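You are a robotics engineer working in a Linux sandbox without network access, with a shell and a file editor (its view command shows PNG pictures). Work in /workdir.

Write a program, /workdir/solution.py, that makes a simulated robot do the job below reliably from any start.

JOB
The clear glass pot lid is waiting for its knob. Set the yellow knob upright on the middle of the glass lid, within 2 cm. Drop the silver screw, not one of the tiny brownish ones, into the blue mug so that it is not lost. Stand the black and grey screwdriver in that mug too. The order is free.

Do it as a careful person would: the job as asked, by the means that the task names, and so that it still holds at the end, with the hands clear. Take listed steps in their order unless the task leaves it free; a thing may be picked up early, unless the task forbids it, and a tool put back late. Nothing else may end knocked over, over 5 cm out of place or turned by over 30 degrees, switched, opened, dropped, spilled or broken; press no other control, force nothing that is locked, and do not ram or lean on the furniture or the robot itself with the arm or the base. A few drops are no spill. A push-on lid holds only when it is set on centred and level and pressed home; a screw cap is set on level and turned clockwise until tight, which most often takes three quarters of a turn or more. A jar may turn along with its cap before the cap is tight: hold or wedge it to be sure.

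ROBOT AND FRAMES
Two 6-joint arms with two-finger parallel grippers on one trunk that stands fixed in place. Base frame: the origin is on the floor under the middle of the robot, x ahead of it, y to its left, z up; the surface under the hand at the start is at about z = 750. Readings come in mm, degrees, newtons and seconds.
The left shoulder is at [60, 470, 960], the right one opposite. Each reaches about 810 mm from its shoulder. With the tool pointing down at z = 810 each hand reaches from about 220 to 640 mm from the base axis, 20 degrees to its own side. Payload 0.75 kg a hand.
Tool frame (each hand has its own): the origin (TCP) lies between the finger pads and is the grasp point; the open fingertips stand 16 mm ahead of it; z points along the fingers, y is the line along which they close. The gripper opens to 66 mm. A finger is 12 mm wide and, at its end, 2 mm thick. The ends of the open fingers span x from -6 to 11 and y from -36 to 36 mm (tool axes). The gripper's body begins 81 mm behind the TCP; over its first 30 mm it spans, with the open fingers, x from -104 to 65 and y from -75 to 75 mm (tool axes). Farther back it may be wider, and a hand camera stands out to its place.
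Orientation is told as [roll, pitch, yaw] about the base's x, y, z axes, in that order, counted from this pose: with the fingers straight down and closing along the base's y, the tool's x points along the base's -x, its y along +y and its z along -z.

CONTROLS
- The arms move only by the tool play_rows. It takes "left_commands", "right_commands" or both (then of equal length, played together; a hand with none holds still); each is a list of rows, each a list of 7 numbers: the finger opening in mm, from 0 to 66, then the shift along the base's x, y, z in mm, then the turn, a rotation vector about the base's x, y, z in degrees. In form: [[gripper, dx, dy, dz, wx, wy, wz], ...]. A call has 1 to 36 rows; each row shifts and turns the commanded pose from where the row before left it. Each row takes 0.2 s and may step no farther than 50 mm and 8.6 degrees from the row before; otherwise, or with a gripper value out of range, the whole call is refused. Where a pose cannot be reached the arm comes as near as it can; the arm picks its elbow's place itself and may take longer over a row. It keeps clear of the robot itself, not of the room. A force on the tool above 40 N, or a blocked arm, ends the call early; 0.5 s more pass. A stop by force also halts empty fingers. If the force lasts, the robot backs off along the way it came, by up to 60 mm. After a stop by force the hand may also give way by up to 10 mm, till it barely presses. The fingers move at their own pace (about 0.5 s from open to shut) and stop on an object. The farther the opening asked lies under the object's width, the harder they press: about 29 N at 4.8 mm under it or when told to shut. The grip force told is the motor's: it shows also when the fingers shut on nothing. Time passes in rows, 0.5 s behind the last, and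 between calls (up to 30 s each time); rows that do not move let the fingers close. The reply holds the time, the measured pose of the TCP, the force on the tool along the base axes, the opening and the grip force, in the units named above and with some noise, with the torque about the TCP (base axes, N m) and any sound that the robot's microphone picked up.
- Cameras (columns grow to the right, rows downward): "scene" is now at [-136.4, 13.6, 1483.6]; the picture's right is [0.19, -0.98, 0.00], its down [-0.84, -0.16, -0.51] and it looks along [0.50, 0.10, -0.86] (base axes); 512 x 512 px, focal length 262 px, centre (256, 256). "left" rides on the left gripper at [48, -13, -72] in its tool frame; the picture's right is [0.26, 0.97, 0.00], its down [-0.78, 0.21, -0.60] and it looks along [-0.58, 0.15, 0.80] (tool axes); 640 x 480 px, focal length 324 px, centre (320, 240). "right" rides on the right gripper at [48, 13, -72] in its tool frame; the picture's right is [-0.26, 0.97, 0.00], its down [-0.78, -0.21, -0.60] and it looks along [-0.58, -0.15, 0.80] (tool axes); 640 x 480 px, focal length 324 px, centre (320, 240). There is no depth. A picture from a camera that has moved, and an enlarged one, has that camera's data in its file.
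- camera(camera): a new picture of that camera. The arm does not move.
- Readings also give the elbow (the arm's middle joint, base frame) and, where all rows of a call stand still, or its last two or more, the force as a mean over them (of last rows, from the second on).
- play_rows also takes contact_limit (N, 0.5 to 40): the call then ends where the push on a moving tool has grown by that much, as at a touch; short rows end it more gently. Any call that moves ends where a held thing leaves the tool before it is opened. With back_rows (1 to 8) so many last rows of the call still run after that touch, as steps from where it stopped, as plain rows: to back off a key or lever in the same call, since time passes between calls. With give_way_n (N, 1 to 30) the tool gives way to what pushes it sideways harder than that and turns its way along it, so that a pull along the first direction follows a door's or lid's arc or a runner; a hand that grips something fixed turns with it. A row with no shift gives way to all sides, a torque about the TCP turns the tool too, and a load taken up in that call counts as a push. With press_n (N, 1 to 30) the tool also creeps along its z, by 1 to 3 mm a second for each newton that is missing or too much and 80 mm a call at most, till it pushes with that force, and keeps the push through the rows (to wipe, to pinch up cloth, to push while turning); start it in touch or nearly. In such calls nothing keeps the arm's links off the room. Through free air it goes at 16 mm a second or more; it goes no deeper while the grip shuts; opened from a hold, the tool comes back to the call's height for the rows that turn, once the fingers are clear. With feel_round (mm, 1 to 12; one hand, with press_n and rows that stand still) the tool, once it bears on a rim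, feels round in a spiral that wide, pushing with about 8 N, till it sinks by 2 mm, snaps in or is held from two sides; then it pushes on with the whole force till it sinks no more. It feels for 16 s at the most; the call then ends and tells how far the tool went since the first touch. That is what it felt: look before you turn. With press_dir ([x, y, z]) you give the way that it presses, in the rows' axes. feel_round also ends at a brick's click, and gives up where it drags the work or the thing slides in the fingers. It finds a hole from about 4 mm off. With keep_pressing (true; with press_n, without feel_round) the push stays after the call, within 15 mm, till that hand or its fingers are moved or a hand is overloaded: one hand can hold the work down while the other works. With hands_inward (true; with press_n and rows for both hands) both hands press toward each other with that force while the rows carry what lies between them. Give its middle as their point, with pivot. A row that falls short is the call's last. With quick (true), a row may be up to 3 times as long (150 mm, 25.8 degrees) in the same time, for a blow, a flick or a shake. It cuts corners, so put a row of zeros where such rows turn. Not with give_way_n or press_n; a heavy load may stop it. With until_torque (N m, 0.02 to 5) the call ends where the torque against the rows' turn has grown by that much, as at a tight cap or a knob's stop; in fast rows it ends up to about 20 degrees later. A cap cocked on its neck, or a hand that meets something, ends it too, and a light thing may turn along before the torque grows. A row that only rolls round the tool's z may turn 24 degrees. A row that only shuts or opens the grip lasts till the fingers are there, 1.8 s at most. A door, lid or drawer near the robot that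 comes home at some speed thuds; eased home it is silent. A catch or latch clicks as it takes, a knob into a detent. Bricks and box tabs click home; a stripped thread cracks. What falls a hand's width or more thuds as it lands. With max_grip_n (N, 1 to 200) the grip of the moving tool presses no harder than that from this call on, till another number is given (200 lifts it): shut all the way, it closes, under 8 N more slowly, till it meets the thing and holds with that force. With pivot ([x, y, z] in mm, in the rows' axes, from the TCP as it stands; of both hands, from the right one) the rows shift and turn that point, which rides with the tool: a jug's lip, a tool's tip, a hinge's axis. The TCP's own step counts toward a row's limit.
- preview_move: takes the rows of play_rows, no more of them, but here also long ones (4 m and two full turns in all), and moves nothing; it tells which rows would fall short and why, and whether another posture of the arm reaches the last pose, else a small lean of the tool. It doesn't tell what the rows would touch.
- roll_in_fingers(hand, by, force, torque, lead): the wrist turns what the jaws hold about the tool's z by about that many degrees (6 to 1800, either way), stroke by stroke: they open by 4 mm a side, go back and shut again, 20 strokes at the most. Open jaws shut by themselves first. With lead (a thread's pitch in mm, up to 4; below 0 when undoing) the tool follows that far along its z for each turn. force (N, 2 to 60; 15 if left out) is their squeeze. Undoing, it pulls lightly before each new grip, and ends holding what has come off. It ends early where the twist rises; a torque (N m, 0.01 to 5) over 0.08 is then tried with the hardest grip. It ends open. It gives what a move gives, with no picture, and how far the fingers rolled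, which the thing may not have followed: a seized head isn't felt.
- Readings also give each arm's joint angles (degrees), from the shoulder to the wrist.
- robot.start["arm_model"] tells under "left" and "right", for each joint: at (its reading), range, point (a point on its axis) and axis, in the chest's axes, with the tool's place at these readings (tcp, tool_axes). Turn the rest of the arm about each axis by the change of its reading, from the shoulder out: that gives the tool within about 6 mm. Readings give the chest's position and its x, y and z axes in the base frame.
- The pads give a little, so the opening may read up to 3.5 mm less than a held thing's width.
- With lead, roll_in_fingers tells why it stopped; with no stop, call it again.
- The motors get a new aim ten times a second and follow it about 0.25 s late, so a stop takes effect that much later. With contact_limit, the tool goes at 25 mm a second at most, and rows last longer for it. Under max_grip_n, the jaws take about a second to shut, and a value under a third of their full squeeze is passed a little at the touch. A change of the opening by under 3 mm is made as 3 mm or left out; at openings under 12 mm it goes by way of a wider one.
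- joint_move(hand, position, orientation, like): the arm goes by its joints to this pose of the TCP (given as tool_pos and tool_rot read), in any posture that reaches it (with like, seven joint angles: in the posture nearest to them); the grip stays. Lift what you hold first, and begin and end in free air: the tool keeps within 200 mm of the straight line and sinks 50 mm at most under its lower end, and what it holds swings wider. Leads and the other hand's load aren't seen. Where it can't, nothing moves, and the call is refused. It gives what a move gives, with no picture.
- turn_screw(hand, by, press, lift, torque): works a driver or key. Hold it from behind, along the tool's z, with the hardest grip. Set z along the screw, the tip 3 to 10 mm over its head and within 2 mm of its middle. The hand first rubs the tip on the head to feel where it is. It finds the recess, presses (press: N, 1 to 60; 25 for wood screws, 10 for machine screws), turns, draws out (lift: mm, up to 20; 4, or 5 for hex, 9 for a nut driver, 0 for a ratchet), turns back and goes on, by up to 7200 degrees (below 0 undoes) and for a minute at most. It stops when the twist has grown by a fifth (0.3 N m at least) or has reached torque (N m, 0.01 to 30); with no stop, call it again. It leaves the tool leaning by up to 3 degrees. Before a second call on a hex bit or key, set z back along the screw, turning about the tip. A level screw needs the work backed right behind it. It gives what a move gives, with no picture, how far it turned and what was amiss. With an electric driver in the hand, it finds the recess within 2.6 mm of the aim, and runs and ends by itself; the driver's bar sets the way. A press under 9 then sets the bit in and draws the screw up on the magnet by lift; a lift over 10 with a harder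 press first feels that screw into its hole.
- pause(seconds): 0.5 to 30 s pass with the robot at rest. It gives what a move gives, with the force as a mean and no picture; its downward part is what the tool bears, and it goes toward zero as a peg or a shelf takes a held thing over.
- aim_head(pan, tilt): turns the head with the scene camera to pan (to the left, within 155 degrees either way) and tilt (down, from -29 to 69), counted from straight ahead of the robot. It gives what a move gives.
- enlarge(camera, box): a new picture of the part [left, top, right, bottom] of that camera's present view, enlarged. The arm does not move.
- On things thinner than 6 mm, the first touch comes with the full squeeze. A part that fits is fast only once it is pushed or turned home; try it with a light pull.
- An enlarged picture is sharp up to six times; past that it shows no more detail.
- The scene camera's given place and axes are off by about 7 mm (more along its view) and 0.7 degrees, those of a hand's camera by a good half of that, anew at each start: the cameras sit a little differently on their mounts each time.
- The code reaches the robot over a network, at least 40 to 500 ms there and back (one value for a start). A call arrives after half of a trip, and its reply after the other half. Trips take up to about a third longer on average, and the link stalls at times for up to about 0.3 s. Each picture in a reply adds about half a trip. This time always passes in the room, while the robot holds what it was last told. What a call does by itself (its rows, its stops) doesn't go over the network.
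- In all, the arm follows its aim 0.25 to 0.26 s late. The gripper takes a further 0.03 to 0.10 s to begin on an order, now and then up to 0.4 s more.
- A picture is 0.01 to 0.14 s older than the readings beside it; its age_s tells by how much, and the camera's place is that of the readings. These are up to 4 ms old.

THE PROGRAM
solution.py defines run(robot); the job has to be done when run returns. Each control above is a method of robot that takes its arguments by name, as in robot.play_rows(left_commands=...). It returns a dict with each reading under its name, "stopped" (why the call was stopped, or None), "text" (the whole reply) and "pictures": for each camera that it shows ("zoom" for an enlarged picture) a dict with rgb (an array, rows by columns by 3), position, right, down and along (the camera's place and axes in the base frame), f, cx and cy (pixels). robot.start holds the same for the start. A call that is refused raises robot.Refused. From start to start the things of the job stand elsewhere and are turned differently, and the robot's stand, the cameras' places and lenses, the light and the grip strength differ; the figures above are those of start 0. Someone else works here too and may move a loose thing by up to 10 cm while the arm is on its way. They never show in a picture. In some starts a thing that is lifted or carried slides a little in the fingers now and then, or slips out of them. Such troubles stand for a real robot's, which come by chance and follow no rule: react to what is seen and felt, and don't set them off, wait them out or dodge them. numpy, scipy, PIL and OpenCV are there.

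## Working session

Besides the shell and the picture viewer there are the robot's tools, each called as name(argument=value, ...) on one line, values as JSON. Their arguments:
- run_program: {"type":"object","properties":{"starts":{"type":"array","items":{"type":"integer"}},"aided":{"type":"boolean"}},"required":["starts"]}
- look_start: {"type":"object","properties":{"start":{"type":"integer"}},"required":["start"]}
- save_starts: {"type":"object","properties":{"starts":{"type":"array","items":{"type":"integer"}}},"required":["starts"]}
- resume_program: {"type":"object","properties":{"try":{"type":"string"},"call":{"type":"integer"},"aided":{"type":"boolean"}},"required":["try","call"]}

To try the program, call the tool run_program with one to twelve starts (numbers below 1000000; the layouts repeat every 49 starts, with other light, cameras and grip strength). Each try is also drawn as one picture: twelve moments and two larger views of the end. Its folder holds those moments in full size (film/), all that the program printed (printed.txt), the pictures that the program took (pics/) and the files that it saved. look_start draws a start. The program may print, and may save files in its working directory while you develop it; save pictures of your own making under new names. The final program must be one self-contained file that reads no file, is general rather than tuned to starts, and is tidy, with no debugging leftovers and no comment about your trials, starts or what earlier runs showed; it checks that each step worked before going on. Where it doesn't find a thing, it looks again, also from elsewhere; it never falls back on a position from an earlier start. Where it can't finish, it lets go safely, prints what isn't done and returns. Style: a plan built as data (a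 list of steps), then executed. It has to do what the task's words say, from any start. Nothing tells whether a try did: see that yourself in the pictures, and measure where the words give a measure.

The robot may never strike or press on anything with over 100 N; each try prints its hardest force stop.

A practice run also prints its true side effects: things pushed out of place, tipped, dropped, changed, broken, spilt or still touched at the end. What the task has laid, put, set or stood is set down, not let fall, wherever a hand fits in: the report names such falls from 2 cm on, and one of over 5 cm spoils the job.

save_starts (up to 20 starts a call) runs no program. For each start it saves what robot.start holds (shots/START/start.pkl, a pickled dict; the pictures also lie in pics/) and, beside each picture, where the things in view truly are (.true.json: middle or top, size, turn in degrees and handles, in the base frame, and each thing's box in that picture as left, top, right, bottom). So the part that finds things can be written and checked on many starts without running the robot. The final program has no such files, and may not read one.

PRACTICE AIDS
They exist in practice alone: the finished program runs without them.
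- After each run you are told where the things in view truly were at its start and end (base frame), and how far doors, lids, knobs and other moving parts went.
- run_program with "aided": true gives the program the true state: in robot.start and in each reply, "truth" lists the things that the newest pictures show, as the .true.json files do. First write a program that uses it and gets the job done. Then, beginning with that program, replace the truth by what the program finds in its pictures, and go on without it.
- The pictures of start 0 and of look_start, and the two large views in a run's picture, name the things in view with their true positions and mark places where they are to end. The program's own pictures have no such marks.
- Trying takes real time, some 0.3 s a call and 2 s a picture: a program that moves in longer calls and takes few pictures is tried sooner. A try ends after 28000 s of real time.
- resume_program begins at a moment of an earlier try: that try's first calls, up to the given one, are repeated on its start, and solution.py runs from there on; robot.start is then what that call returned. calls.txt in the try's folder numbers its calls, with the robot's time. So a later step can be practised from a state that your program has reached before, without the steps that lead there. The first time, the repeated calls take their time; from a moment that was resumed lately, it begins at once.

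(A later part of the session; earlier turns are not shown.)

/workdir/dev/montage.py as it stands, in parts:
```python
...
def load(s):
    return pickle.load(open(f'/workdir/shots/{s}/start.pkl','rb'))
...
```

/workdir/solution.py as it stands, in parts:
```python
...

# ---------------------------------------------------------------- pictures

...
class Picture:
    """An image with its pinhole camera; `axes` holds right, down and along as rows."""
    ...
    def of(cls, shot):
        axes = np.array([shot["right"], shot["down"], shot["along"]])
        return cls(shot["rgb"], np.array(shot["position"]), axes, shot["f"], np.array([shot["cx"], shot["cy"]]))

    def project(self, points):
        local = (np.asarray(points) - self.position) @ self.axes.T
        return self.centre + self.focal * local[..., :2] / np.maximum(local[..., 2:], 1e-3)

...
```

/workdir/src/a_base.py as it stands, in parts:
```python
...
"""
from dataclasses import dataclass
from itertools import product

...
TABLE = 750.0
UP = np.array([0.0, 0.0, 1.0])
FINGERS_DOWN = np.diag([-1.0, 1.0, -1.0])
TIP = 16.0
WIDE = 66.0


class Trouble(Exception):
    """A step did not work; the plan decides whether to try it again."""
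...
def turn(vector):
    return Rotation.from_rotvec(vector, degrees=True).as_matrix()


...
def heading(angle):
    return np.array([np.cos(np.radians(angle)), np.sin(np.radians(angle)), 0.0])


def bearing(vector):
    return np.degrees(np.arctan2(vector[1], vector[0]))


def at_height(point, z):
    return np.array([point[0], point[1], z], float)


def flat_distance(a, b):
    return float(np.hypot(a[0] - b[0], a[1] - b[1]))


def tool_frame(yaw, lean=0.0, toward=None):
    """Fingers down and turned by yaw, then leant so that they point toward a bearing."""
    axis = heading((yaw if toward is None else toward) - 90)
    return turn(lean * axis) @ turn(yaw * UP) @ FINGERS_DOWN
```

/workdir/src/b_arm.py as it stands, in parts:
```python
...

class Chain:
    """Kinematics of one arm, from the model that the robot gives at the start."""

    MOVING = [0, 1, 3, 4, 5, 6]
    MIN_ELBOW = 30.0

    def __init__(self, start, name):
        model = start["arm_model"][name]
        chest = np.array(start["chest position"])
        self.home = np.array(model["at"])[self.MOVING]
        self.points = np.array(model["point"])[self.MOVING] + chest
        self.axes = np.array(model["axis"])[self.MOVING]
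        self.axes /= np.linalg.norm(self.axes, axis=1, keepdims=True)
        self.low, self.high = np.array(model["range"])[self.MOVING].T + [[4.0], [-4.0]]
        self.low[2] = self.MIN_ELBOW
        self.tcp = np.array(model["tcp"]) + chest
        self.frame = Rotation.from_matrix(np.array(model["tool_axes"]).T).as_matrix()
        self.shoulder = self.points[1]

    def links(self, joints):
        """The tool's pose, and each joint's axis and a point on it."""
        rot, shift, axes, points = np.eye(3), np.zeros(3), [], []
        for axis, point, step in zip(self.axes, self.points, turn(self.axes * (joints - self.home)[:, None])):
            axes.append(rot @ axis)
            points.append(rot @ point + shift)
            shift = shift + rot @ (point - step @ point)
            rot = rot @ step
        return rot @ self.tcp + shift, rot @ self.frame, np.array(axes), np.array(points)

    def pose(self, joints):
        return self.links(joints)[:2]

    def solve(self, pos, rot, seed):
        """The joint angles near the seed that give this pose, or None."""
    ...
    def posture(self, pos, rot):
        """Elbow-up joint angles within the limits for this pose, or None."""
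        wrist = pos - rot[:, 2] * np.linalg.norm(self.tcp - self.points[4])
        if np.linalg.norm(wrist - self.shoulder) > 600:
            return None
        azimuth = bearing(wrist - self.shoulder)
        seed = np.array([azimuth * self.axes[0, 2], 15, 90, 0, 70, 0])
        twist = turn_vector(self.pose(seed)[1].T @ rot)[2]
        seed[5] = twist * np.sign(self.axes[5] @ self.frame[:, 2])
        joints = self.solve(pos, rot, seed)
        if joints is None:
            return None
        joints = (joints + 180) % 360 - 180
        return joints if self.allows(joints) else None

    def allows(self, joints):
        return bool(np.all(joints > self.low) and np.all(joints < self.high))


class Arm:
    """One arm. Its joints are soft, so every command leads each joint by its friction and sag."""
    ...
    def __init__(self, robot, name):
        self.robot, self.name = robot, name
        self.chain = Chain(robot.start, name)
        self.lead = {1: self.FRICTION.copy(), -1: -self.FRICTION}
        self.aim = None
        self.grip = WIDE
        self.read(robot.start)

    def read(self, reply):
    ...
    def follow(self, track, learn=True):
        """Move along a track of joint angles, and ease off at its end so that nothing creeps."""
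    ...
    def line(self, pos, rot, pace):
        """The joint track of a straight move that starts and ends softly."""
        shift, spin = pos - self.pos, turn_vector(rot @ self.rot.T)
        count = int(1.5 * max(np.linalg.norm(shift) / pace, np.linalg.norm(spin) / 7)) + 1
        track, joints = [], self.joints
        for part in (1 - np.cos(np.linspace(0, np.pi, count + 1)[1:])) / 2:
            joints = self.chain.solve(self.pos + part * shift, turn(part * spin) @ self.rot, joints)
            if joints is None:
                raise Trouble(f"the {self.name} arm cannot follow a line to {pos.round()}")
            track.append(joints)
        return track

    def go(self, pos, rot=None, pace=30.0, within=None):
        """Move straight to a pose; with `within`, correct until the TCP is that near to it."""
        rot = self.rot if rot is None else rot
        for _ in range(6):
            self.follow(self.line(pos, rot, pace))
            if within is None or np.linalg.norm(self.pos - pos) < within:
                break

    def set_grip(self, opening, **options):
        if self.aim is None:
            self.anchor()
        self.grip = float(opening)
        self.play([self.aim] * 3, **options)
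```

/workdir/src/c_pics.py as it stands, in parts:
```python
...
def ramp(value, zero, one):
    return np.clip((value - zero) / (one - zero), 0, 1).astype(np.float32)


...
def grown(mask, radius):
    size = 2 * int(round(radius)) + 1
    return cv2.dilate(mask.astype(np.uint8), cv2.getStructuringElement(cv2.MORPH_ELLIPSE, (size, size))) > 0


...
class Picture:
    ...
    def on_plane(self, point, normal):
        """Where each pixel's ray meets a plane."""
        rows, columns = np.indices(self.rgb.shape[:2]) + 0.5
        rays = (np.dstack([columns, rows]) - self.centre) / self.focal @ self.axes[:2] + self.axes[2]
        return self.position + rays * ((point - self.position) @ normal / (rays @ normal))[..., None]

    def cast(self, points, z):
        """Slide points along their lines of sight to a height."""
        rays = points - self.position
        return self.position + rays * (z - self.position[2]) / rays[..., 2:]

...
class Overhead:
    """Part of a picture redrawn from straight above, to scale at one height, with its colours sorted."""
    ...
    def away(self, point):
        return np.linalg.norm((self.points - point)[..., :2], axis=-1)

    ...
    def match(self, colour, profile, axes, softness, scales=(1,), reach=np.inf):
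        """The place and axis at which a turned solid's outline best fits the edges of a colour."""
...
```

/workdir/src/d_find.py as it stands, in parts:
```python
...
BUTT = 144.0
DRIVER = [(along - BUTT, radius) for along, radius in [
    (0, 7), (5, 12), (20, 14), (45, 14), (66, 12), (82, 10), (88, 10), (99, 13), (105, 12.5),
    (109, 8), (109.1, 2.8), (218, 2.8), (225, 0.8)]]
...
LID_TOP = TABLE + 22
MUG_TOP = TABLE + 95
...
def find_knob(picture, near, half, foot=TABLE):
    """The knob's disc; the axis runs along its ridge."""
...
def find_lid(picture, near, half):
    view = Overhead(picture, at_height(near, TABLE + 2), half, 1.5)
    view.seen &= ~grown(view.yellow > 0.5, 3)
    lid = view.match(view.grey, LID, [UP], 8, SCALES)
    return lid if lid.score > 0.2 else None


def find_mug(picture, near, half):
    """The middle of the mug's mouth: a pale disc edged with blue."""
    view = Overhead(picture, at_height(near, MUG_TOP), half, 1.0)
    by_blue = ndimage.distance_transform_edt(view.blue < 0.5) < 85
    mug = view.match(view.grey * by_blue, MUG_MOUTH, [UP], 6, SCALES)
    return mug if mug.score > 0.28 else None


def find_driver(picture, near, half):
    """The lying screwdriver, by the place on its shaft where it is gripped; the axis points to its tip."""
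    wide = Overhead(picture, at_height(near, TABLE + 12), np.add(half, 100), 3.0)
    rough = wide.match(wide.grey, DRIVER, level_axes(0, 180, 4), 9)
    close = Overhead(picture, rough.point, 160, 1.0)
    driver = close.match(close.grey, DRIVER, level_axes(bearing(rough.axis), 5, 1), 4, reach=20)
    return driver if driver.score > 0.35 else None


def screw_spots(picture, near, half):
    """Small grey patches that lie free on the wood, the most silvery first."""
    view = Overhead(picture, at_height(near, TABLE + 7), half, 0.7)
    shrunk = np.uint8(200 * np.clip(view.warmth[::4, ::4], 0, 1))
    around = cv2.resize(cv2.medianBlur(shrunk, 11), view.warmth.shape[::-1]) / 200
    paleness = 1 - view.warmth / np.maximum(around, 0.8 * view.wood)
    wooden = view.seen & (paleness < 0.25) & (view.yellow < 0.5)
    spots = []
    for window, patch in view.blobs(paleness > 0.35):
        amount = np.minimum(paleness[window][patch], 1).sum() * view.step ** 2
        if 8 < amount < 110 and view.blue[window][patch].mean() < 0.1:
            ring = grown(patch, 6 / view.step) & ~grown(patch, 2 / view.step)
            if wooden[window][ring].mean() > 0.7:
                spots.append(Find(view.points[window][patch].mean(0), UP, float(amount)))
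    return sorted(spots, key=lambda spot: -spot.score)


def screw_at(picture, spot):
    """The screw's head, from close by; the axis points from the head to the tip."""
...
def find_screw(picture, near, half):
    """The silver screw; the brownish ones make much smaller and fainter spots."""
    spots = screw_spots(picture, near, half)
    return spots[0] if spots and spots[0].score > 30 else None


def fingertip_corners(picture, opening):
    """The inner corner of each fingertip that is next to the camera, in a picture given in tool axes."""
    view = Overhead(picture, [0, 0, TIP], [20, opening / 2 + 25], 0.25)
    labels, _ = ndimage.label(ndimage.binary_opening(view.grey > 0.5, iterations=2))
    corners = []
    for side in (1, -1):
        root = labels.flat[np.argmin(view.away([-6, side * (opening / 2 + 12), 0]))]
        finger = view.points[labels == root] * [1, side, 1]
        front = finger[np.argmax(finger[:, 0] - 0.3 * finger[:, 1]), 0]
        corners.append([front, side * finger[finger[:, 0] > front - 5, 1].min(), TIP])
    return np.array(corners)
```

```bash
cd /workdir && python3 - <<'E'
s=open('src/a_base.py').read()
s=s.replace("from dataclasses import dataclass\n","from dataclasses import dataclass, replace\n")
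s=s.replace('''TIP = 16.0
WIDE = 66.0
''','''TIP = 16.0                              # fingertips ahead of the TCP
PINCH = np.array([3.0, 0.0, TIP])       # middle of the fingertips, in tool axes
WIDE = 66.0
TRAVEL = TABLE + 160                    # TCP height that clears everything within reach
BENCH, BENCH_HALF = np.array([470.0, 60.0, TABLE]), np.array([300.0, 520.0])
DECK_FRONT, DECK_TOP = 176.0, 835.0     # the robot's own deck overhangs the bench
''')
s=s.replace('''def tool_frame(yaw, lean=0.0, toward=None):
    """Fingers down and turned by yaw, then leant so that they point toward a bearing."""
    axis = heading((yaw if toward is None else toward) - 90)
    return turn(lean * axis) @ turn(yaw * UP) @ FINGERS_DOWN
''','''def wrapped(angle):
    return (angle + 180) % 360 - 180


def tool_frame(yaw, pitch=0.0, roll=0.0):
    """Fingers down, then leant forward by pitch and to the left by roll, then turned by yaw."""
    return turn(yaw * UP) @ turn([roll, -pitch, 0]) @ FINGERS_DOWN
''')
open('src/a_base.py','w').write(s)
s=open('src/b_arm.py').read()
s=s.replace("joints = (joints + 180) % 360 - 180","joints = wrapped(joints)")
s=s.replace('''    def go(self, pos''','''    def travel(self, pos, rot, pace=40.0):
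        """A long, straight move in which the wrist turns the way that its limits allow."""
        goal = self.chain.posture(pos, rot)
        if goal is None:
            raise Trouble(f"the {self.name} arm cannot reach {pos.round()}")
        shift, change = pos - self.pos, goal - self.joints
        count = int(1.5 * max(np.linalg.norm(shift) / pace, np.abs(change).max() / 7)) + 1
        track = []
        for part in eased(count):
            joints = self.joints + part * change
            straight = self.chain.solve(self.pos + part * shift, self.chain.pose(joints)[1], joints)
            track.append(straight if straight is not None and np.abs(straight - joints).max() < 25 else joints)
        self.follow(track)

    def go(self, pos''')
s=s.replace("for part in (1 - np.cos(np.linspace(0, np.pi, count + 1)[1:])) / 2:","for part in eased(count):")
s=s.replace('''class Chain:''','''def eased(count):
    return (1 - np.cos(np.linspace(0, np.pi, count + 1)[1:])) / 2


class Chain:''')
s=s.rstrip()+'''

    def rise(self, z):
        """Lift the TCP to a height, drawing it toward the shoulder if it would run out of reach."""
        if self.pos[2] > z - 5:
            return
        inward = heading(bearing(self.chain.shoulder - self.pos))
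        for pull in range(0, 100, 10):
            goal = at_height(self.pos, z) + pull * inward
            joints = self.chain.solve(goal, self.rot, self.joints)
            if joints is not None and joints[2] > Chain.MIN_ELBOW - 6:
                break
        self.go(goal)

    def park(self):
        """Go to the side, out of the head camera's way."""
        if flat_distance(self.pos, self.home) > 25:
            self.rise(TABLE + 250)
            self.travel(self.home, tool_frame(0))

    def touch_down(self, lowest):
        """Sink in small steps until something holds the hand up, then take the load off it."""
        goal, rot = self.pos.copy(), self.rot
        while goal[2] > lowest:
            goal, before = goal - 2 * UP, self.pos[2]
            self.follow(self.line(goal, rot, 30), learn=False)
            if self.pos[2] - goal[2] > 3.2 and before - self.pos[2] < 0.7:
                self.follow([self.joints], learn=False)
                return True
        return False
'''
s=s.replace("        self.aim = None\n        self.grip = WIDE\n","        self.home = at_height(self.chain.shoulder, TABLE + 250) + [190, 0, 0]\n        self.aim = None\n        self.grip = WIDE\n")
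s=s.replace("self.home = np.array(model[\"at\"])","self.zero = np.array(model[\"at\"])").replace("(joints - self.home)","(joints - self.zero)")
open('src/b_arm.py','w').write(s)
s=open('src/d_find.py').read()
s=s.replace("            if wooden[window][ring].mean() > 0.7:","            if wooden[window][ring].mean() > 0.7 and view.seen[window][grown(patch, 2)].all():")
s=s.replace('''def fingertip_corners''','''def find_screw_closely(picture, near, half):
    """The silver screw by its outline, in a hand camera's picture."""
    finds = [screw_at(picture, spot.point) for spot in screw_spots(picture, near, half)[:4] if spot.score > 26]
    return max((find for find in finds if find.score > 0.5), key=lambda find: find.score, default=None)


def fingertip_corners''')
open('src/d_find.py','w').write(s)
E
cat > src/e_room.py <<'E'


# ---------------------------------------------------------------- cameras and free space

def gripper_points(opening):
    """Points on the outside of the fingers, the rail, the camera and its bracket, in tool axes."""
    points = []
    for back in range(0, 97, 12):
        depth, outer = 6 + 0.2 * back, min(opening / 2 + 2 + 0.45 * back, 75)
        points += product([PINCH[0] - depth, PINCH[0] + depth], [-outer, outer], [TIP - back])
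    points += product([-30, 30], [-75, -40, 40, 75], [-78, -110])
    points += product([-104, -70], [-30, 0, 30], [-81, -110])
    points += product([35, 68], [-34, 0, 34], [-60, -110])
    return np.array(points, float)


class Eyes:
    """The head camera and the two hand cameras."""

    TILE_FOCAL = 1150

    def __init__(self, robot):
        self.robot = robot
        robot.aim_head(pan=5, tilt=52)
        self.whole = Picture.of(robot.camera(camera="scene")["pictures"]["scene"])
        self.mount_errors = {"left": [], "right": []}

    def head(self, centre, half):
        """A sharp picture of an area, stitched from enlargements."""
        corners = [centre + np.r_[half * np.array(signs), 0] for signs in product([-1, 1], repeat=2)]
        size = np.array(self.whole.rgb.shape[1::-1])
        pixels = np.clip(self.whole.project(corners), 0, size)
        low, high = pixels.min(0), pixels.max(0)
        side = round(size[0] * self.whole.focal / self.TILE_FOCAL)
        count = np.clip(np.ceil((high - low) / side - 0.25), 1, size // side).astype(int)
        left, top = np.clip((low + high - count * side) // 2, 0, size - count * side).astype(int).tolist()
        tiles = [[self.robot.enlarge(camera="scene", box=[x, y, x + side, y + side])["pictures"]["zoom"]
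                  for x in range(left, left + count[0] * side, side)]
                 for y in range(top, top + count[1] * side, side)]
        picture = Picture.of(tiles[0][0])
        picture.rgb = np.vstack([np.hstack([tile["rgb"] for tile in row]) for row in tiles])
        picture.free = picture.on_plane(DECK_TOP * UP, UP)[..., 0] > DECK_FRONT
        return picture

    def hand(self, arm):
        """A picture from a hand, its camera's place corrected by where the fingertips show in it."""
        reply = self.robot.camera(camera=arm.name)
        arm.read(reply)
        shot = Picture.of(reply["pictures"][arm.name])
        local = replace(shot, position=(shot.position - arm.pos) @ arm.rot, axes=shot.axes @ arm.rot,
                        free=np.ones(shot.rgb.shape[:2], bool))
        errors = self.mount_errors[arm.name]
        if arm.grip > 20:
            first, second = fingertip_corners(local, arm.width)
            scale = arm.width / max(first[1] - second[1], 1)
            error = PINCH + [5, 0, 0] - scale * ((first + second) / 2 - local.position) - local.position
            if abs(first[0] - second[0]) < 1.1 and np.abs(error).max() < 13:
                errors.append(error)
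        error = np.median(errors, axis=0) if errors else np.zeros(3)
        local.position = local.position + error
        x, y, _ = np.moveaxis(local.on_plane(TIP * UP, UP), -1, 0)
        margin, outward = (1.5 if errors else 6), np.abs(y) - arm.width / 2
        between = (outward < -margin) & (arm.width > 20)
        free = between | (x > PINCH[0] + 5 + margin - 0.2 * np.maximum(outward, 0))
        return replace(shot, position=shot.position + arm.rot @ error, free=free)


class Room:
    """How far each point over the bench is from anything, judged from one head picture.

    Whatever is not wood is taken to be as tall as its outline allows. `low` lists things
    known to be lower than that, as (middle, radius, height)."""

    STEP, TALLEST = 4.0, 105

    def __init__(self, picture, low=()):
        view = Overhead(picture, BENCH, BENCH_HALF + 120, self.STEP)
        taken = (view.grey + view.blue + view.yellow) * view.seen > 0.4
        self.origin = view.points[0, 0]
        column, layers = np.ones_like(taken), []
        for height in np.arange(0, self.TALLEST + 30, self.STEP):
            cells = self.cells(picture.cast(view.points + height * UP, TABLE), taken.shape)
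            column = column & taken[cells] & (height < self.TALLEST)
            for middle, radius, top in low:
                if height >= top:
                    column &= view.away(middle) > radius
            layers.append(column | (view.points[..., 0] < DECK_FRONT) & (TABLE + height < DECK_TOP))
        self.distance = ndimage.distance_transform_edt(~np.dstack(layers)) * self.STEP

    def cells(self, points, shape):
        index = np.round((points - self.origin) / self.STEP).astype(int)
        return tuple(np.clip(index[..., k], 0, length - 1) for k, length in enumerate(shape))

    def clearance(self, points):
        return self.distance[self.cells(points, self.distance.shape)]

    def crowding(self, pos, rot, opening):
        """A cost that grows as the gripper in this pose comes near things."""
        gaps = self.clearance(pos + gripper_points(opening) @ rot.T)
        return float(12 * (ramp(gaps, 24, 0) ** 2).sum())
E
cat > src/f_job.py <<'E'


# ---------------------------------------------------------------- skills that the steps share

@dataclass
class Load:
    """What a hand holds, and how it was taken, so that it can be put back."""

    arm: Arm
    least_width: float
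    pos: np.ndarray
    angles: tuple


class Job:
    def __init__(self, robot):
        self.arms = [Arm(robot, "left"), Arm(robot, "right")]
        self.eyes = Eyes(robot)
        self.picture = None
        self.load = None

    def survey(self):
        for arm in self.arms:
            arm.park()
        self.picture = self.eyes.head(BENCH, BENCH_HALF)

    def locate(self, finder, what, closely=None):
        """Find a thing in the last survey; failing that, search the bench with the free hands' cameras."""
        find = finder(self.picture, BENCH, BENCH_HALF)
        if find:
            return find
        for arm in self.arms:
            if self.load and self.load.arm is arm:
                continue
            inward = -np.sign(arm.chain.shoulder[1])
            arm.grip = WIDE
            for angle, reach in [(0, 200), (35, 230), (62, 330), (66, 500), (45, 520), (38, 380), (5, 360), (15, 510)]:
                spot = arm.chain.shoulder + reach * heading(inward * angle)
                arm.travel(at_height(spot, TABLE + 220), tool_frame(inward * angle))
                find = (closely or finder)(self.eyes.hand(arm), spot + 60 * heading(inward * angle), 200)
                if find:
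                    break
            arm.park()
            if find:
                return find
        raise Trouble(f"the {what} is nowhere to be seen")

    def room(self, *cleared):
        """The free space in the last survey, leaving out (middle, radius) of things to be gripped."""
        lid = find_lid(self.picture, BENCH, BENCH_HALF)
        low = [(middle, radius, 0) for middle, radius in cleared]
        return Room(self.picture, low + ([(lid.point, 90, 34)] if lid else []))

    def choose(self, arm, pos, choices, cost, hover=TRAVEL, slack=20):
        """The cheapest (cost, angles) with which the arm can bring the TCP down onto a place, or None."""
        azimuth = bearing(pos - arm.chain.shoulder)
        ranked = sorted((cost(angles) + (wrapped(angles[0] - azimuth) / 90) ** 2, angles) for angles in choices)
        for price, angles in ranked:
            rot, far = tool_frame(*angles), pos + slack * heading(azimuth)
            postures = (arm.chain.posture(point, rot) for point in (far, look_from(far, rot, hover), pos))
            if all(joints is not None and abs(joints[5]) < 160 and joints[4] > 15 for joints in postures):
                return price, angles
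        return None

    def home_in(self, arm, finder, what, find, rot, heights, half=70):
        """Look at a thing from each height in turn, and return where it is by the arm's own readings."""
        for number, height in enumerate(heights):
            pos = look_from(find.point, rot, height)
            if number == 0:
                arm.rise(min(height, TRAVEL))
                arm.travel(pos, rot)
            else:
                arm.go(pos, rot)
            self.check_load()
            before, find = find, finder(self.eyes.hand(arm), find.point, half)
            if not find or flat_distance(find.point, before.point) > (20 if number else 50):
                raise Trouble(f"the {what} is not where it was")
        return find

    def take(self, arm, what, widths, angles):
        """Shut the fingers and make sure that the thing is between them."""
        arm.set_grip(0)
        if not widths[0] < arm.width < widths[1]:
            raise Trouble(f"the fingers missed the {what}")
        self.load = Load(arm, widths[0], arm.pos, angles)

    def check_load(self):
        if self.load and self.load.arm.width < self.load.least_width:
            self.load = None
            raise Trouble("it slipped out of the fingers")

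    def release(self, opening):
        self.check_load()
        self.load.arm.set_grip(opening)
        self.load = None

    def withdraw(self):
        """After trouble: loosen fingers that hold nothing, and lift both hands clear."""
        for arm in self.arms:
            if self.load and self.load.arm is arm and arm.width < self.load.least_width:
                self.load = None
            if arm.grip == 0 and not (self.load and self.load.arm is arm):
                arm.set_grip(min(arm.width + 14, WIDE))
            arm.rise(TRAVEL)

    def put_back(self):
        """Set what is held down where it was taken from."""
        arm, pos, rot = self.load.arm, self.load.pos, tool_frame(*self.load.angles)
        arm.rise(TABLE + 290)
        arm.travel(look_from(pos, rot, TRAVEL + 40), rot)
        self.lay_down(pos, rot)

    def lay_down(self, pos, rot):
        arm = self.load.arm
        arm.go(pos + 40 * UP, rot)
        arm.go(pos + 7 * UP, rot, pace=10, within=3)
        self.check_load()
        if not arm.touch_down(pos[2] - 20):
            raise Trouble("nothing was there to set it down on")
        self.release(arm.width + 22)
        arm.go(arm.pos - 40 * arm.rot[:, 2], pace=12)
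        arm.rise(TRAVEL)


def look_from(point, rot, height):
    """The TCP's place at a height from which a point lies ahead of the fingers, well in the camera's view."""
    back = (height - point[2]) / -rot[2, 2]
    return at_height(point - back * rot[:, 2] + 0.15 * back * rot[:, 0], height)


def pinching(point, rot):
    """The TCP's place that puts the middle of the fingertips at a point."""
    return point - rot @ PINCH


def leaning(angles):
    return (angles[1] / 10) ** 2 + 2 * (angles[2] / 10) ** 2


YAWS = range(-180, 180, 15)
E
cat > src/g_steps.py <<'E'


# ---------------------------------------------------------------- the knob

KNOB_PINCH = 12.5       # height of the fingertips over the knob's foot


def knob_foot(point, lid):
    """The height of what the knob stands on: the bench or the lid's dome."""
    return TABLE + (LID_TOP - TABLE) * max(0.0, 1 - (flat_distance(point, lid.point) / 80) ** 2)


def over_lid(job, arm, lid, room, pitches):
    pos = at_height(lid.point, LID_TOP + KNOB_PINCH + TIP)
    return job.choose(arm, pos, product(YAWS, pitches, [0]),
                      lambda angles: leaning(angles) + room.crowding(pos, tool_frame(*angles), 36))


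def pick_knob(job):
    lid, knob = job.locate(find_lid, "lid"), job.locate(find_knob, "knob")
    foot = knob_foot(job.picture.cast(knob.point, LID_TOP - 5), lid)
    knob.point = job.picture.cast(knob.point, foot + 3)
    room = job.room((knob.point, 45), (lid.point, 90))
    arm = min(job.arms, key=lambda arm: flat_distance(arm.pos, knob.point))
    setting = over_lid(job, arm, lid, room, range(0, 36, 5))
    if not setting:
        raise Trouble("the lid is out of reach")
    pos = at_height(knob.point, foot + KNOB_PINCH + TIP)

    def grasp_along(ridge):
        least = setting[1][1]
        choices = product([bearing(ridge), bearing(-ridge)], range(least, least + 11, 5), [0])
        choice = job.choose(arm, pos, choices, lambda a: leaning(a) + room.crowding(pos, tool_frame(*a), 40))
        if not choice:
            raise Trouble("the knob is out of reach")
        return choice[1]

    def finder(picture, near, half):
        return find_knob(picture, near, half, foot)

    arm.grip = WIDE
    knob = job.home_in(arm, finder, "knob", knob, tool_frame(*grasp_along(knob.axis)), [TRAVEL])
    angles = grasp_along(knob.axis)
    rot = tool_frame(*angles)
    knob = job.home_in(arm, finder, "knob", knob, rot, [foot + 120, foot + 62])
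    arm.grip = 40
    pos = pinching(at_height(knob.point, foot + KNOB_PINCH), rot)
    arm.go(pos + 16 * UP, rot, within=3)
    arm.go(pos, rot, pace=10, within=2)
    job.take(arm, "knob", (6, 22), angles)
    arm.go(at_height(arm.pos, LID_TOP + 65), pace=15)
    job.check_load()


def set_knob(job):
    arm, lid = job.load.arm, job.locate(find_lid, "lid")
    setting = over_lid(job, arm, lid, job.room((lid.point, 90)), [job.load.angles[1]])
    if not setting:
        job.put_back()
        raise Trouble("the lid needs another hold on the knob")
    rot = tool_frame(*setting[1])
    back = 30 * heading(setting[1][0])

    def finder(picture, near, half):
        find = find_lid(picture, near + back, 140)
        return find and replace(find, point=find.point - back)

    lid = job.home_in(arm, finder, "lid", replace(lid, point=lid.point - back), rot, [LID_TOP + 100, LID_TOP + 60])
    job.lay_down(pinching(at_height(lid.point + back, LID_TOP + KNOB_PINCH), rot), rot)


def knob_is_set(job):
    lid = find_lid(job.picture, BENCH, BENCH_HALF)
    knob = lid and find_knob(job.picture, lid.point, 80, LID_TOP)
    return bool(knob) and knob.score > 0.6 and flat_distance(knob.point, lid.point) < 13


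# ---------------------------------------------------------------- the screw

SCREW_OPENING = 28.0
INTO_MUG = MUG_TOP - 38     # height of the fingertips when the screw is let go


def over_mug(job, arm, mug, room):
    """How the hand can dip into the mug: it leans, if it must, about a point in the middle of the mouth."""
    pos = at_height(mug.point, MUG_TOP - 10)
    return job.choose(arm, pos, product(YAWS, range(0, 26, 5), [0]),
                      lambda angles: leaning(angles) + room.crowding(pos, tool_frame(*angles), 8), hover=MUG_TOP + 90)


def screw_grasp(job, arm, screw, room):
    """A lying screw is pinched across its axis, a standing one from any side."""
    lying = abs(screw.axis[2]) < 0.7
    yaws = [bearing(screw.axis) + turned + off for turned in (0, 180) for off in (-12, 0, 12)] if lying else YAWS
    point = at_height(screw.point, TABLE)

    def cost(angles):
        rot = tool_frame(*angles)
        askew = (wrapped(2 * (angles[0] - bearing(screw.axis))) / 24) ** 2 + abs(angles[2]) if lying else 0
        return leaning(angles) + askew + room.crowding(pinching(point, rot), rot, SCREW_OPENING)

    choices = product(yaws, [-20, -10, 0, 8, 16, 24], [-14, -7, 0, 7, 14])
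    return job.choose(arm, point + TIP * UP, choices, cost, slack=15)


def pinch_screw(job, arm, screw, room):
    """Home in on the screw, feel for the bench around it, and pinch it by the head."""
    arm.grip, angles = WIDE, screw_grasp(job, arm, screw, room)[1]
    screw = job.home_in(arm, find_screw_closely, "screw", screw, tool_frame(*angles), [TRAVEL - 15])
    if abs(screw.axis[2]) < 0.7:
        choice = screw_grasp(job, arm, screw, room)
        if not choice:
            raise Trouble("the screw lies at a bad angle for this hand")
        angles = choice[1]
    rot = tool_frame(*angles)
    arm.grip = SCREW_OPENING
    screw = job.home_in(arm, find_screw_closely, "screw", screw, rot, [TRAVEL - 15, TABLE + 55][screw.axis[2] < -0.7:])
    lowest = TABLE + SCREW_OPENING / 2 * abs(rot[2, 1]) + 5 * abs(rot[2, 0])
    for height in (20, 7, 7, 7, 7):
        middle = screw.point + 1.5 * screw.axis
        arm.go(pinching(at_height(middle, lowest + height), rot), rot, pace=12, within=1.5)
        screw = screw_at(job.eyes.hand(arm), screw.point)
        if screw.score < 0.4:
            raise Trouble("the screw is not between the fingers")
        if height < 10 and flat_distance(screw.point + 1.5 * screw.axis, arm.pos + arm.rot @ PINCH) < 1.5:
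            break
    if not arm.touch_down(arm.pos[2] - 22):
        raise Trouble("the fingers did not find the bench")
    job.take(arm, "screw", (1.5, 17), angles)
    arm.go(arm.pos + 30 * UP, pace=8)
    job.check_load()


def relay_spot(job, giver, taker, screw, room):
    """A roomy place near the screw that both hands can reach with their fingers nearly upright."""
    spots = [np.array([x, y, TABLE + TIP]) for x in range(240, 460, 20) for y in range(-100, 101, 20)]

    def cost(spot):
        gap = room.clearance(spot + np.array([[0, 0, -TIP], [0, 0, 70]]))
        stretch = sum(ramp(flat_distance(spot, arm.chain.shoulder), limit, limit + 40) ** 2
                      for arm, limit in ((giver, 570), (taker, 535)))
        return 4 * ramp(gap[0], 55, 15) ** 2 + 2 * ramp(gap[1], 120, 50) ** 2 + 2 * stretch + flat_distance(spot, screw.point) / 600

    return min(spots, key=cost)


def pick_screw(job):
    """Take the screw with a hand that reaches the mug; the other hand brings it nearer if need be."""
    for _ in range(2):
        mug, screw = job.locate(find_mug, "mug"), job.locate(find_screw, "silver screw", find_screw_closely)
        room = job.room((screw.point, 14))
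        grasps = {arm: screw_grasp(job, arm, screw, room) for arm in job.arms}
        takers = [arm for arm in job.arms if over_mug(job, arm, mug, room)]
        if not takers or not any(grasps.values()):
            raise Trouble("the screw or the mug is out of reach")
        arm = min((arm for arm in job.arms if grasps[arm]), key=lambda arm: grasps[arm][0] + 25 * (arm not in takers))
        pinch_screw(job, arm, screw, room)
        if arm in takers:
            return
        spot = relay_spot(job, arm, takers[0], screw, room)
        setting = job.choose(arm, spot, product(YAWS, [0, 8, 16], [0]),
                             lambda a: leaning(a) + room.crowding(spot, tool_frame(*a), 30), slack=0)
        if not setting:
            break
        rot = tool_frame(*setting[1])
        arm.rise(TABLE + 70)
        arm.travel(at_height(spot, TABLE + 70), rot)
        job.lay_down(spot + 2 * UP, rot)
        job.survey()
    raise Trouble("the screw could not be brought within reach of the mug")


def drop_screw(job):
    arm, mug = job.load.arm, job.locate(find_mug, "mug")
    setting = over_mug(job, arm, mug, job.room((mug.point, 60)))
    if not setting:
        job.put_back()
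        raise Trouble("the mug is out of this hand's reach")
    rot = tool_frame(*setting[1])
    mug = job.home_in(arm, find_mug, "mug", mug, rot, [MUG_TOP + 90, MUG_TOP + 45])
    along = rot[:, 2] / -rot[2, 2]
    middle = mug.point - along * (MUG_TOP - INTO_MUG) * 0.3
    arm.go(pinching(middle - 12 * along, rot), rot, within=3)
    arm.go(pinching(middle + (MUG_TOP - INTO_MUG) * along + (MUG_TOP - middle[2]) * UP, rot), rot, pace=12)
    job.release(arm.width + 9)
    arm.go(pinching(middle - 12 * along, rot), rot, pace=15)
    arm.grip = WIDE
    arm.go(look_from(mug.point, rot, MUG_TOP + 50), rot)
    job.eyes.hand(arm)


def screw_is_dropped(job):
    return find_screw(job.picture, BENCH, BENCH_HALF) is None


# ---------------------------------------------------------------- the screwdriver

def driver_grasp(job, arm, driver, room):
    """The handle lies on the camera's side of the fingers, and they lean toward it where they can."""
    point = at_height(driver.point, TABLE + 3)

    def cost(angles):
        rot = tool_frame(*angles)
        return ((angles[1] + 20) / 10) ** 2 + 2 * (angles[2] / 10) ** 2 + room.crowding(pinching(point, rot), rot, 30)

    choices = product([bearing(driver.axis)], range(-20, 11, 5), [-20, -10, 0, 10, 20])
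    return job.choose(arm, point + TIP * UP, choices, cost, slack=15)


def pick_driver(job):
    mug, driver = job.locate(find_mug, "mug"), job.locate(find_driver, "screwdriver")
    arm = min(job.arms, key=lambda arm: flat_distance(arm.chain.shoulder, mug.point))
    choice = driver_grasp(job, arm, driver, job.room(*[(driver.point + s * driver.axis, 12) for s in range(-24, 80, 12)]))
    if not choice:
        raise Trouble("the screwdriver is out of reach")
    arm.grip = WIDE
    driver = job.home_in(arm, find_driver, "screwdriver", driver, tool_frame(*choice[1]), [TRAVEL])
    angles = (bearing(driver.axis), *choice[1][1:])
    rot = tool_frame(*angles)
    arm.grip = 30
    arm.go(look_from(driver.point, rot, TABLE + 120), rot)
    driver = job.home_in(arm, find_driver, "screwdriver", driver, rot, [TABLE + 120, TABLE + 62])
    lowest = TABLE + 15 * abs(rot[2, 1]) + 5 * abs(rot[2, 0])
    centre = driver.point + rot[:, 2] * (driver.point[2] - lowest) / -rot[2, 2]
    arm.go(pinching(centre + 20 * UP, rot), rot, within=3)
    arm.go(pinching(centre + 7 * UP, rot), rot, pace=10, within=2)
    if not arm.touch_down(arm.pos[2] - 22):
        raise Trouble("the fingers did not find the bench")
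    job.take(arm, "screwdriver", (1.5, 12), angles)
    arm.go(arm.pos + 40 * UP, pace=8)
    job.check_load()
    job.eyes.hand(arm)


def stand_driver(job):
    arm, mug = job.load.arm, job.locate(find_mug, "mug")
    held = tool_frame(*job.load.angles).T @ heading(job.load.angles[0])
    azimuth = bearing(mug.point - arm.chain.shoulder)
    rot = tool_frame(azimuth + 30, 88 + job.load.angles[1])
    arm.rise(TRAVEL + 20)
    hover = at_height(mug.point, MUG_TOP + BUTT + 30) - rot @ [3, 0, 6]
    arm.go(hover, rot, pace=20)
    job.check_load()
    arm.go(hover, rot, within=3)
    job.eyes.hand(arm)
    for _ in range(3):
        picture = job.eyes.head(mug.point + 60 * UP, 60)
        grip = arm.pos + arm.rot @ [3, 0, 6]
        view = Overhead(picture, grip, 260, 1.5)
        axes = [turn(arm.rot[:, 1] * a) @ arm.rot @ held for a in range(-30, 61, 3)]
        driver = view.match(view.grey, DRIVER, axes, 5, reach=45)
        butt = driver.point - BUTT * driver.axis
        mug = find_mug(picture, mug.point, 150)
        print("held", driver, grip, arm.rot @ held, "butt", butt, mug, arm.joints)
        miss = at_height(mug.point - butt, 0)
        if np.linalg.norm(miss) < 5:
            break
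        arm.go(arm.pos + miss, rot, within=2)
    arm.go(arm.pos - (butt[2] - TABLE - 22) * UP, rot, pace=12, within=3)
    print("touch", arm.touch_down(arm.pos[2] - 40), arm.pos)
    job.release(40)
    arm.go(arm.pos - 70 * arm.rot[:, 2], pace=10)
    arm.go(arm.pos - 30 * arm.rot[:, 2] + 130 * UP)


def driver_stands(job):
    return find_driver(job.picture, BENCH, BENCH_HALF) is None
E
cat > src/h_plan.py <<'E'


# ---------------------------------------------------------------- the plan

@dataclass
class Step:
    goal: str
    pick: callable
    place: callable
    is_done: callable


PLAN = [
    Step("the knob is on the middle of the lid", pick_knob, set_knob, knob_is_set),
    Step("the silver screw is in the mug", pick_screw, drop_screw, screw_is_dropped),
    Step("the screwdriver stands in the mug", pick_driver, stand_driver, driver_stands),
]
ATTEMPTS = 3


def carry_out(job, step):
    """Try a step until a fresh survey shows that it is done."""
    for _ in range(ATTEMPTS):
        try:
            if not job.load:
                step.pick(job)
            step.place(job)
            job.survey()
            if step.is_done(job):
                return True
            print(f"Not yet: {step.goal}.")
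        except Trouble as trouble:
            print(f"Trouble: {trouble}.")
            job.withdraw()
            job.survey()
    if job.load:
        job.put_back()
        job.survey()
    return False


def run(robot):
    job = Job(robot)
    job.survey()
    for step in PLAN:
        print(("Done: " if carry_out(job, step) else "NOT done: ") + step.goal)
E
cat > dev/trace.py <<'E'


import pickle, traceback
np.set_printoptions(precision=1, suppress=True, linewidth=200)
LOG, TRUTH, CALLS = [], {}, [0]
class Spy:
    def __init__(self, robot): self._r = robot; self.start = robot.start; self.Refused = robot.Refused; self._note(robot.start)
    def _note(self, r):
        for t in r.get('truth') or []:
            old = TRUTH.get(t['name']); TRUTH[t['name']] = t
            if old and (np.linalg.norm(np.subtract(old['centre'], t['centre'])) > 2.5 or abs(old['tilt']-t['tilt']) > 5):
                print(f"      [{CALLS[0]}] true {t['name']} {t['centre']} yaw {t['yaw']} tilt {t['tilt']}")
    def __getattr__(self, name):
        f = getattr(self._r, name)
        def call(**k):
            CALLS[0] += 1; r = f(**k); self._note(r)
            if r.get('stopped'): print(f"      [{CALLS[0]}] stopped", r['stopped'])
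            if 'ound' in r.get('text', ''): print(f"      [{CALLS[0]}]", [l for l in r['text'].splitlines() if 'ound' in l])
            return r
        return call
def _wrap(owner, name, after):
    f = getattr(owner, name) if not isinstance(owner, dict) else owner[name]
    def g(*a, **k):
        r = f(*a, **k); after(r, *a); return r
    owner.__setitem__(name, g) if isinstance(owner, dict) else setattr(owner, name, g)
def _who(): return [f.name for f in traceback.extract_stack() if f.name not in ('g', 'call', '<lambda>', '_who', '_pic')][-3:]
def _pic(p, arm=None):
    ok, jpg = cv2.imencode('.png', p.rgb)
    LOG.append((CALLS[0], _who(), dict(p.__dict__, rgb=jpg, free=np.packbits(p.free)), arm and (arm.name, arm.pos, arm.rot, arm.width), dict(TRUTH)))
_wrap(Eyes, 'head', lambda r, *a: _pic(r))
_wrap(Eyes, 'hand', lambda r, s, arm: _pic(r, arm))
def _show(name):
    def after(r, *a):
        if _who()[-2] not in ('room', 'find_screw_closely'): print(f"   [{CALLS[0]}] {name}", r and f"{r.point} ax {r.axis} s{r.score:.2f} x{r.scale:.2f}")
    return after
for _n in ('find_knob', 'find_lid', 'find_mug', 'find_driver', 'find_screw', 'find_screw_closely', 'screw_at'): _wrap(globals(), _n, _show(_n))
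_wrap(Job, 'choose', lambda r, s, arm, *a: print(f"   choose {arm.name}", r and (round(r[0], 1), np.array(r[1]))))
_wrap(Arm, 'touch_down', lambda r, arm, *a: print(f"   [{CALLS[0]}] touch {r} {arm.pos} F{arm.force}"))
_wrap(Arm, 'set_grip', lambda r, arm, g: print(f"   [{CALLS[0]}] grip {arm.name} {g:.0f} -> {arm.width} at {arm.pos}"))
_run = run
def run(robot):
    try: _run(Spy(robot))
    except Exception: traceback.print_exc(file=__import__('sys').stdout)
    finally: pickle.dump(LOG, open('log.pkl', 'wb'))
E
cat > mk.sh <<'E'
#!/bin/bash
cd /workdir; cat src/[a-h]_*.py "$@" > solution.py; python3 -m py_compile solution.py && wc -l solution.py
E
chmod +x mk.sh; ./mk.sh dev/trace.py; python3 -m pyflakes solution.py 2>&1 | head
```

```text
1106 solution.py
python3.13: No module named pyflakes
```

run_program(starts=[0], aided=true)

```text
start 0: the program ran to its end; ended at 1 s after 1 calls; force stops 0; side effects: none; picture: runs/011_start0/film.png
truly, at the start (base frame, mm): lid knob middle [293.0, 435.0, 762.0], turned 167.0 degrees; glass lid middle [431.0, 197.0, 761.0], turned -88.0 degrees; silver screw middle [352.0, -23.0, 757.0], turned -56.0 degrees; mug middle [389.0, -221.0, 797.0], turned 7.0 degrees; cross-head screwdriver middle [300.0, -102.0, 762.0], turned 0.0 degrees; round base cover middle [591.0, -8.0, 848.0], turned -90.0 degrees; black screw middle [591.0, -8.0, 844.0], turned -90.0 degrees; electric pot middle [560.0, -9.0, 802.0], turned -90.0 degrees; click pen middle [572.0, 480.0, 758.0], turned -104.0 degrees; lid latch middle [763.0, -159.0, 922.0], turned to -0.0 degrees (shut 0.0, open 60.0)
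truly, at the end (base frame, mm): lid knob middle [293.0, 435.0, 762.0], turned 167.0 degrees; glass lid middle [431.0, 197.0, 761.0], turned -88.0 degrees; silver screw middle [352.0, -23.0, 757.0], turned -56.0 degrees; mug middle [389.0, -221.0, 797.0], turned 7.0 degrees; cross-head screwdriver middle [300.0, -102.0, 762.0], turned 0.0 degrees; round base cover middle [591.0, -8.0, 848.0], turned -90.0 degrees; black screw middle [591.0, -8.0, 844.0], turned -90.0 degrees; electric pot middle [560.0, -9.0, 802.0], turned -90.0 degrees; click pen middle [572.0, 480.0, 758.0], turned -104.0 degrees; lid latch middle [763.0, -159.0, 922.0], turned to -0.0 degrees (shut 0.0, open 60.0)
truly, parts that move: lid latch turns from 0 (shut) to 60 (open) degrees: -0 at the start, -0 to -0 on the way, -0 at the end
Traceback (most recent call last):
  File "solution.py", line 1104, in run
    try: _run(Spy(robot))
         ~~~~^^^^^^^^^^^^
  File "solution.py", line 1059, in run
    job = Job(robot)
  File "solution.py", line 627, in __init__
    self.eyes = Eyes(robot)
                ~~~~^^^^^^^
  File "solution.py", line 533, in __init__
    robot.aim_head(pan=5, tilt=52)
    ~~~~~~~~~~~~~~^^^^^^^^^^^^^^^^
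  File "solution.py", line 1078, in call
    CALLS[0] += 1; r = f(**k); self._note(r)
                               ~~~~~~~~~~^^^
  File "solution.py", line 1073, in _note
    if old and (np.linalg.norm(np.subtract(old['centre'], t['centre'])) > 2.5 or abs(old['tilt']-t['tilt']) > 5):
                                                                                     ~~~^^^^^^^^
KeyError: 'tilt'
```

```bash
cd /workdir && sed -i "s/abs(old\['tilt'\]-t\['tilt'\])/abs(old.get('tilt',0)-t.get('tilt',0))/; s/yaw {t\['yaw'\]} tilt {t\['tilt'\]}/yaw {t.get('yaw')} tilt {t.get('tilt')}/" dev/trace.py && ./mk.sh dev/trace.py
```

```text
1106 solution.py
```

run_program(starts=[0], aided=true)

```text
start 0: the program ran to its end; ended at 15 s after 14 calls; force stops 0; side effects: none; picture: runs/012_start0/film.png
truly, at the start (base frame, mm): lid knob middle [293.0, 435.0, 762.0], turned 167.0 degrees; glass lid middle [431.0, 197.0, 761.0], turned -88.0 degrees; silver screw middle [352.0, -23.0, 757.0], turned -56.0 degrees; mug middle [389.0, -221.0, 797.0], turned 7.0 degrees; cross-head screwdriver middle [300.0, -102.0, 762.0], turned 0.0 degrees; round base cover middle [591.0, -8.0, 848.0], turned -90.0 degrees; black screw middle [591.0, -8.0, 844.0], turned -90.0 degrees; electric pot middle [560.0, -9.0, 802.0], turned -90.0 degrees; click pen middle [572.0, 480.0, 758.0], turned -104.0 degrees; lid latch middle [763.0, -159.0, 922.0], turned to -0.0 degrees (shut 0.0, open 60.0)
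truly, at the end (base frame, mm): lid knob middle [293.0, 435.0, 762.0], turned 167.0 degrees; glass lid middle [431.0, 197.0, 761.0], turned -88.0 degrees; mug middle [389.0, -221.0, 797.0], turned 7.0 degrees; cross-head screwdriver middle [300.0, -102.0, 762.0], turned 0.0 degrees; power bank middle [466.0, 580.0, 762.0], turned -85.0 degrees; click pen middle [572.0, 480.0, 758.0], turned -104.0 degrees; pen button middle [588.0, 548.0, 758.0], slid to -0.0 (shut 0.0, open 5.0); microfibre cloth middle [546.0, -430.0, 772.0], its own corners [[576.0, -342.0, 753.0], [658.0, -510.0, 757.0], [516.0, -510.0, 759.0], [488.0, -350.0, 753.0]], 38% lying open
truly, parts that move: lid latch turns from 0 (shut) to 60 (open) degrees: -0 at the start, -0 to -0 on the way, -0 at the end; power bank button slides from 0 (shut) to 1 (open) mm: -0 at the start, -0 to -0 on the way, -0 at the end; pen button slides from 0 (shut) to 5 (open) mm: -0 at the start, -0 to -0 on the way, -0 at the end
   [12] find_lid [420.5 198.  752. ] ax [0. 0. 1.] s0.93 x1.00
   [12] find_knob [286. 434. 753.] ax [-1.   0.2  0. ] s0.84 x0.98
   choose left (np.float64(0.0), array([-30,   0,   0]))
   choose left (np.float64(0.0), array([-12.1,   0. ,   0. ]))
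Traceback (most recent call last):
  File "solution.py", line 1104, in run
    try: _run(Spy(robot))
         ~~~~^^^^^^^^^^^^
  File "solution.py", line 1062, in run
    print(("Done: " if carry_out(job, step) else "NOT done: ") + step.goal)
                       ~~~~~~~~~^^^^^^^^^^^
  File "solution.py", line 1042, in carry_out
    step.pick(job)
    ~~~~~~~~~^^^^^
  File "solution.py", line 791, in pick_knob
    knob = job.home_in(arm, finder, "knob", knob, tool_frame(*grasp_along(knob.axis)), [TRAVEL])
  File "solution.py", line 684, in home_in
    before, find = find, finder(self.eyes.hand(arm), find.point, half)
                                ~~~~~~~~~~~~~~^^^^^
  File "solution.py", line 1086, in g
    r = f(*a, **k); after(r, *a); return r
  File "solution.py", line 557, in hand
    arm.read(reply)
    ~~~~~~~~^^^^^^^
  File "solution.py", line 149, in read
    self.pos = np.array(reply[self.name + "_tool_pos"])
                        ~~~~~^^^^^^^^^^^^^^^^^^^^^^^^^
KeyError: 'left_tool_pos'
```

```bash
cd /workdir && python3 - <<'E'
s=open('src/e_room.py').read()
s=s.replace('''        reply = self.robot.camera(camera=arm.name)
        arm.read(reply)
        shot = Picture.of(reply["pictures"][arm.name])
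''','''        shot = Picture.of(self.robot.camera(camera=arm.name)["pictures"][arm.name])
''')
open('src/e_room.py','w').write(s)
s=open('dev/trace.py').read()
s=s.replace("(round(r[0], 1), np.array(r[1]))","f'{r[0]:.1f} {np.array(r[1])}'")
open('dev/trace.py','w').write(s)
E
./mk.sh dev/trace.py
```

```text
1104 solution.py
```

run_program(starts=[0], aided=true)

```text
start 0: the program ran to its end; ended at 63 s after 49 calls; force stops 0; side effects: none; picture: runs/013_start0/film.png
truly, at the start (base frame, mm): lid knob middle [293.0, 435.0, 762.0], turned 167.0 degrees; glass lid middle [431.0, 197.0, 761.0], turned -88.0 degrees; silver screw middle [352.0, -23.0, 757.0], turned -56.0 degrees; mug middle [389.0, -221.0, 797.0], turned 7.0 degrees; cross-head screwdriver middle [300.0, -102.0, 762.0], turned 0.0 degrees; round base cover middle [591.0, -8.0, 848.0], turned -90.0 degrees; black screw middle [591.0, -8.0, 844.0], turned -90.0 degrees; electric pot middle [560.0, -9.0, 802.0], turned -90.0 degrees; click pen middle [572.0, 480.0, 758.0], turned -104.0 degrees; lid latch middle [763.0, -159.0, 922.0], turned to -0.0 degrees (shut 0.0, open 60.0)
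truly, at the end (base frame, mm): lid knob middle [426.0, 195.0, 783.0], turned 152.0 degrees; glass lid middle [431.0, 197.0, 761.0], turned -88.0 degrees; silver screw middle [352.0, -23.0, 757.0], turned -56.0 degrees; mug middle [389.0, -221.0, 797.0], turned 7.0 degrees; cross-head screwdriver middle [300.0, -102.0, 762.0], turned 0.0 degrees; round base cover middle [591.0, -8.0, 848.0], turned -90.0 degrees; black screw middle [591.0, -8.0, 844.0], turned -90.0 degrees; electric pot middle [560.0, -9.0, 802.0], turned -90.0 degrees; power bank middle [466.0, 580.0, 762.0], turned -85.0 degrees; click pen middle [572.0, 480.0, 758.0], turned -104.0 degrees
truly, parts that move: lid latch turns from 0 (shut) to 60 (open) degrees: -0 at the start, -0 to -0 on the way, -0 at the end; power bank button slides from 0 (shut) to 1 (open) mm: -0 at the start, -0 to -0 on the way, -0 at the end; pen button slides from 0 (shut) to 5 (open) mm: -0 at the start, -0 to -0 on the way, -0 at the end
   0]
   choose left 0.0 [-12.1   0.    0. ]
   [14] find_knob [298. 429. 753.] ax [-1.   0.3  0. ] s0.84 x1.04
   choose left 0.0 [-14.9   0.    0. ]
   [16] find_knob [296. 431. 753.] ax [-1.   0.3  0. ] s0.85 x1.04
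   [18] find_knob [295. 433. 753.] ax [-1.   0.2  0. ] s0.88 x1.02
   [21] grip left 0 -> 11.8 at [299.1 433.3 778.7]
      [22] true lid knob [295.0, 436.0, 822.0] yaw 167.0 tilt 1
   [22] find_lid [420.5 198.  752. ] ax [0. 0. 1.] s0.93 x1.00
   choose left 0.0 [-30   0   0]
      [23] true lid knob [293.0, 437.0, 854.0] yaw 167.0 tilt 1
      [24] true lid knob [376.0, 228.0, 855.0] yaw 153.0 tilt 1
   [25] find_lid [428. 189. 752.] ax [0. 0. 1.] s0.20 x1.02
      [26] true lid knob [387.0, 216.0, 815.0] yaw 152.0 tilt 1
   [27] find_lid [425. 192. 752.] ax [0. 0. 1.] s0.37 x0.98
      [28] true lid knob [425.0, 197.0, 825.0] yaw 152.0 tilt 1
      [29] true lid knob [424.0, 196.0, 790.0] yaw 152.0 tilt 1
      [32] true lid knob [424.0, 196.0, 784.0] yaw 152.0 tilt 1
   [36] touch True [429.3 189.6 800.6] F[ 2.3 -1.5 -0.8]
   [37] grip left 34 -> 33.8 at [429.1 189.8 800.8]
   [47] find_lid [420.5 198.  752. ] ax [0. 0. 1.] s0.93 x1.00
   [47] find_knob [417.5 195.  775. ] ax [-0.9  0.5  0. ] s0.83 x0.98
Done: the knob is on the middle of the lid
   [47] find_mug [ 364. -220.  845.] ax [0. 0. 1.] s0.81 x1.00
   [47] find_screw [346.9 -21.4 757. ] ax [0. 0. 1.] s50.68 x1.00
   choose left 0.0 [-60   0   0]
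   choose right 0.0 [60  0  0]
   choose left None
   choose right 197.1 [105  10   0]
   choose right 0.0 [60  0  0]
   [49] find_screw_closely [352.  -34.8 763.3] ax [-0. -0. -1.] s0.83 x1.00
Traceback (most recent call last):
  File "solution.py", line 1102, in run
    try: _run(Spy(robot))
         ~~~~^^^^^^^^^^^^
  File "solution.py", line 1060, in run
    print(("Done: " if carry_out(job, step) else "NOT done: ") + step.goal)
                       ~~~~~~~~~^^^^^^^^^^^
  File "solution.py", line 1040, in carry_out
    step.pick(job)
    ~~~~~~~~~^^^^^
  File "solution.py", line 904, in pick_screw
    pinch_screw(job, arm, screw, room)
    ~~~~~~~~~~~^^^^^^^^^^^^^^^^^^^^^^^
  File "solution.py", line 864, in pinch_screw
    screw = job.home_in(arm, find_screw_closely, "screw", screw, rot, [TRAVEL - 15, TABLE + 55][screw.axis[2] < -0.7:])
                                                                      ~~~~~~~~~~~~~~~~~~~~~~~~~^^^^^^^^^^^^^^^^^^^^^^^
TypeError: slice indices must be integers or None or have an __index__ method
```

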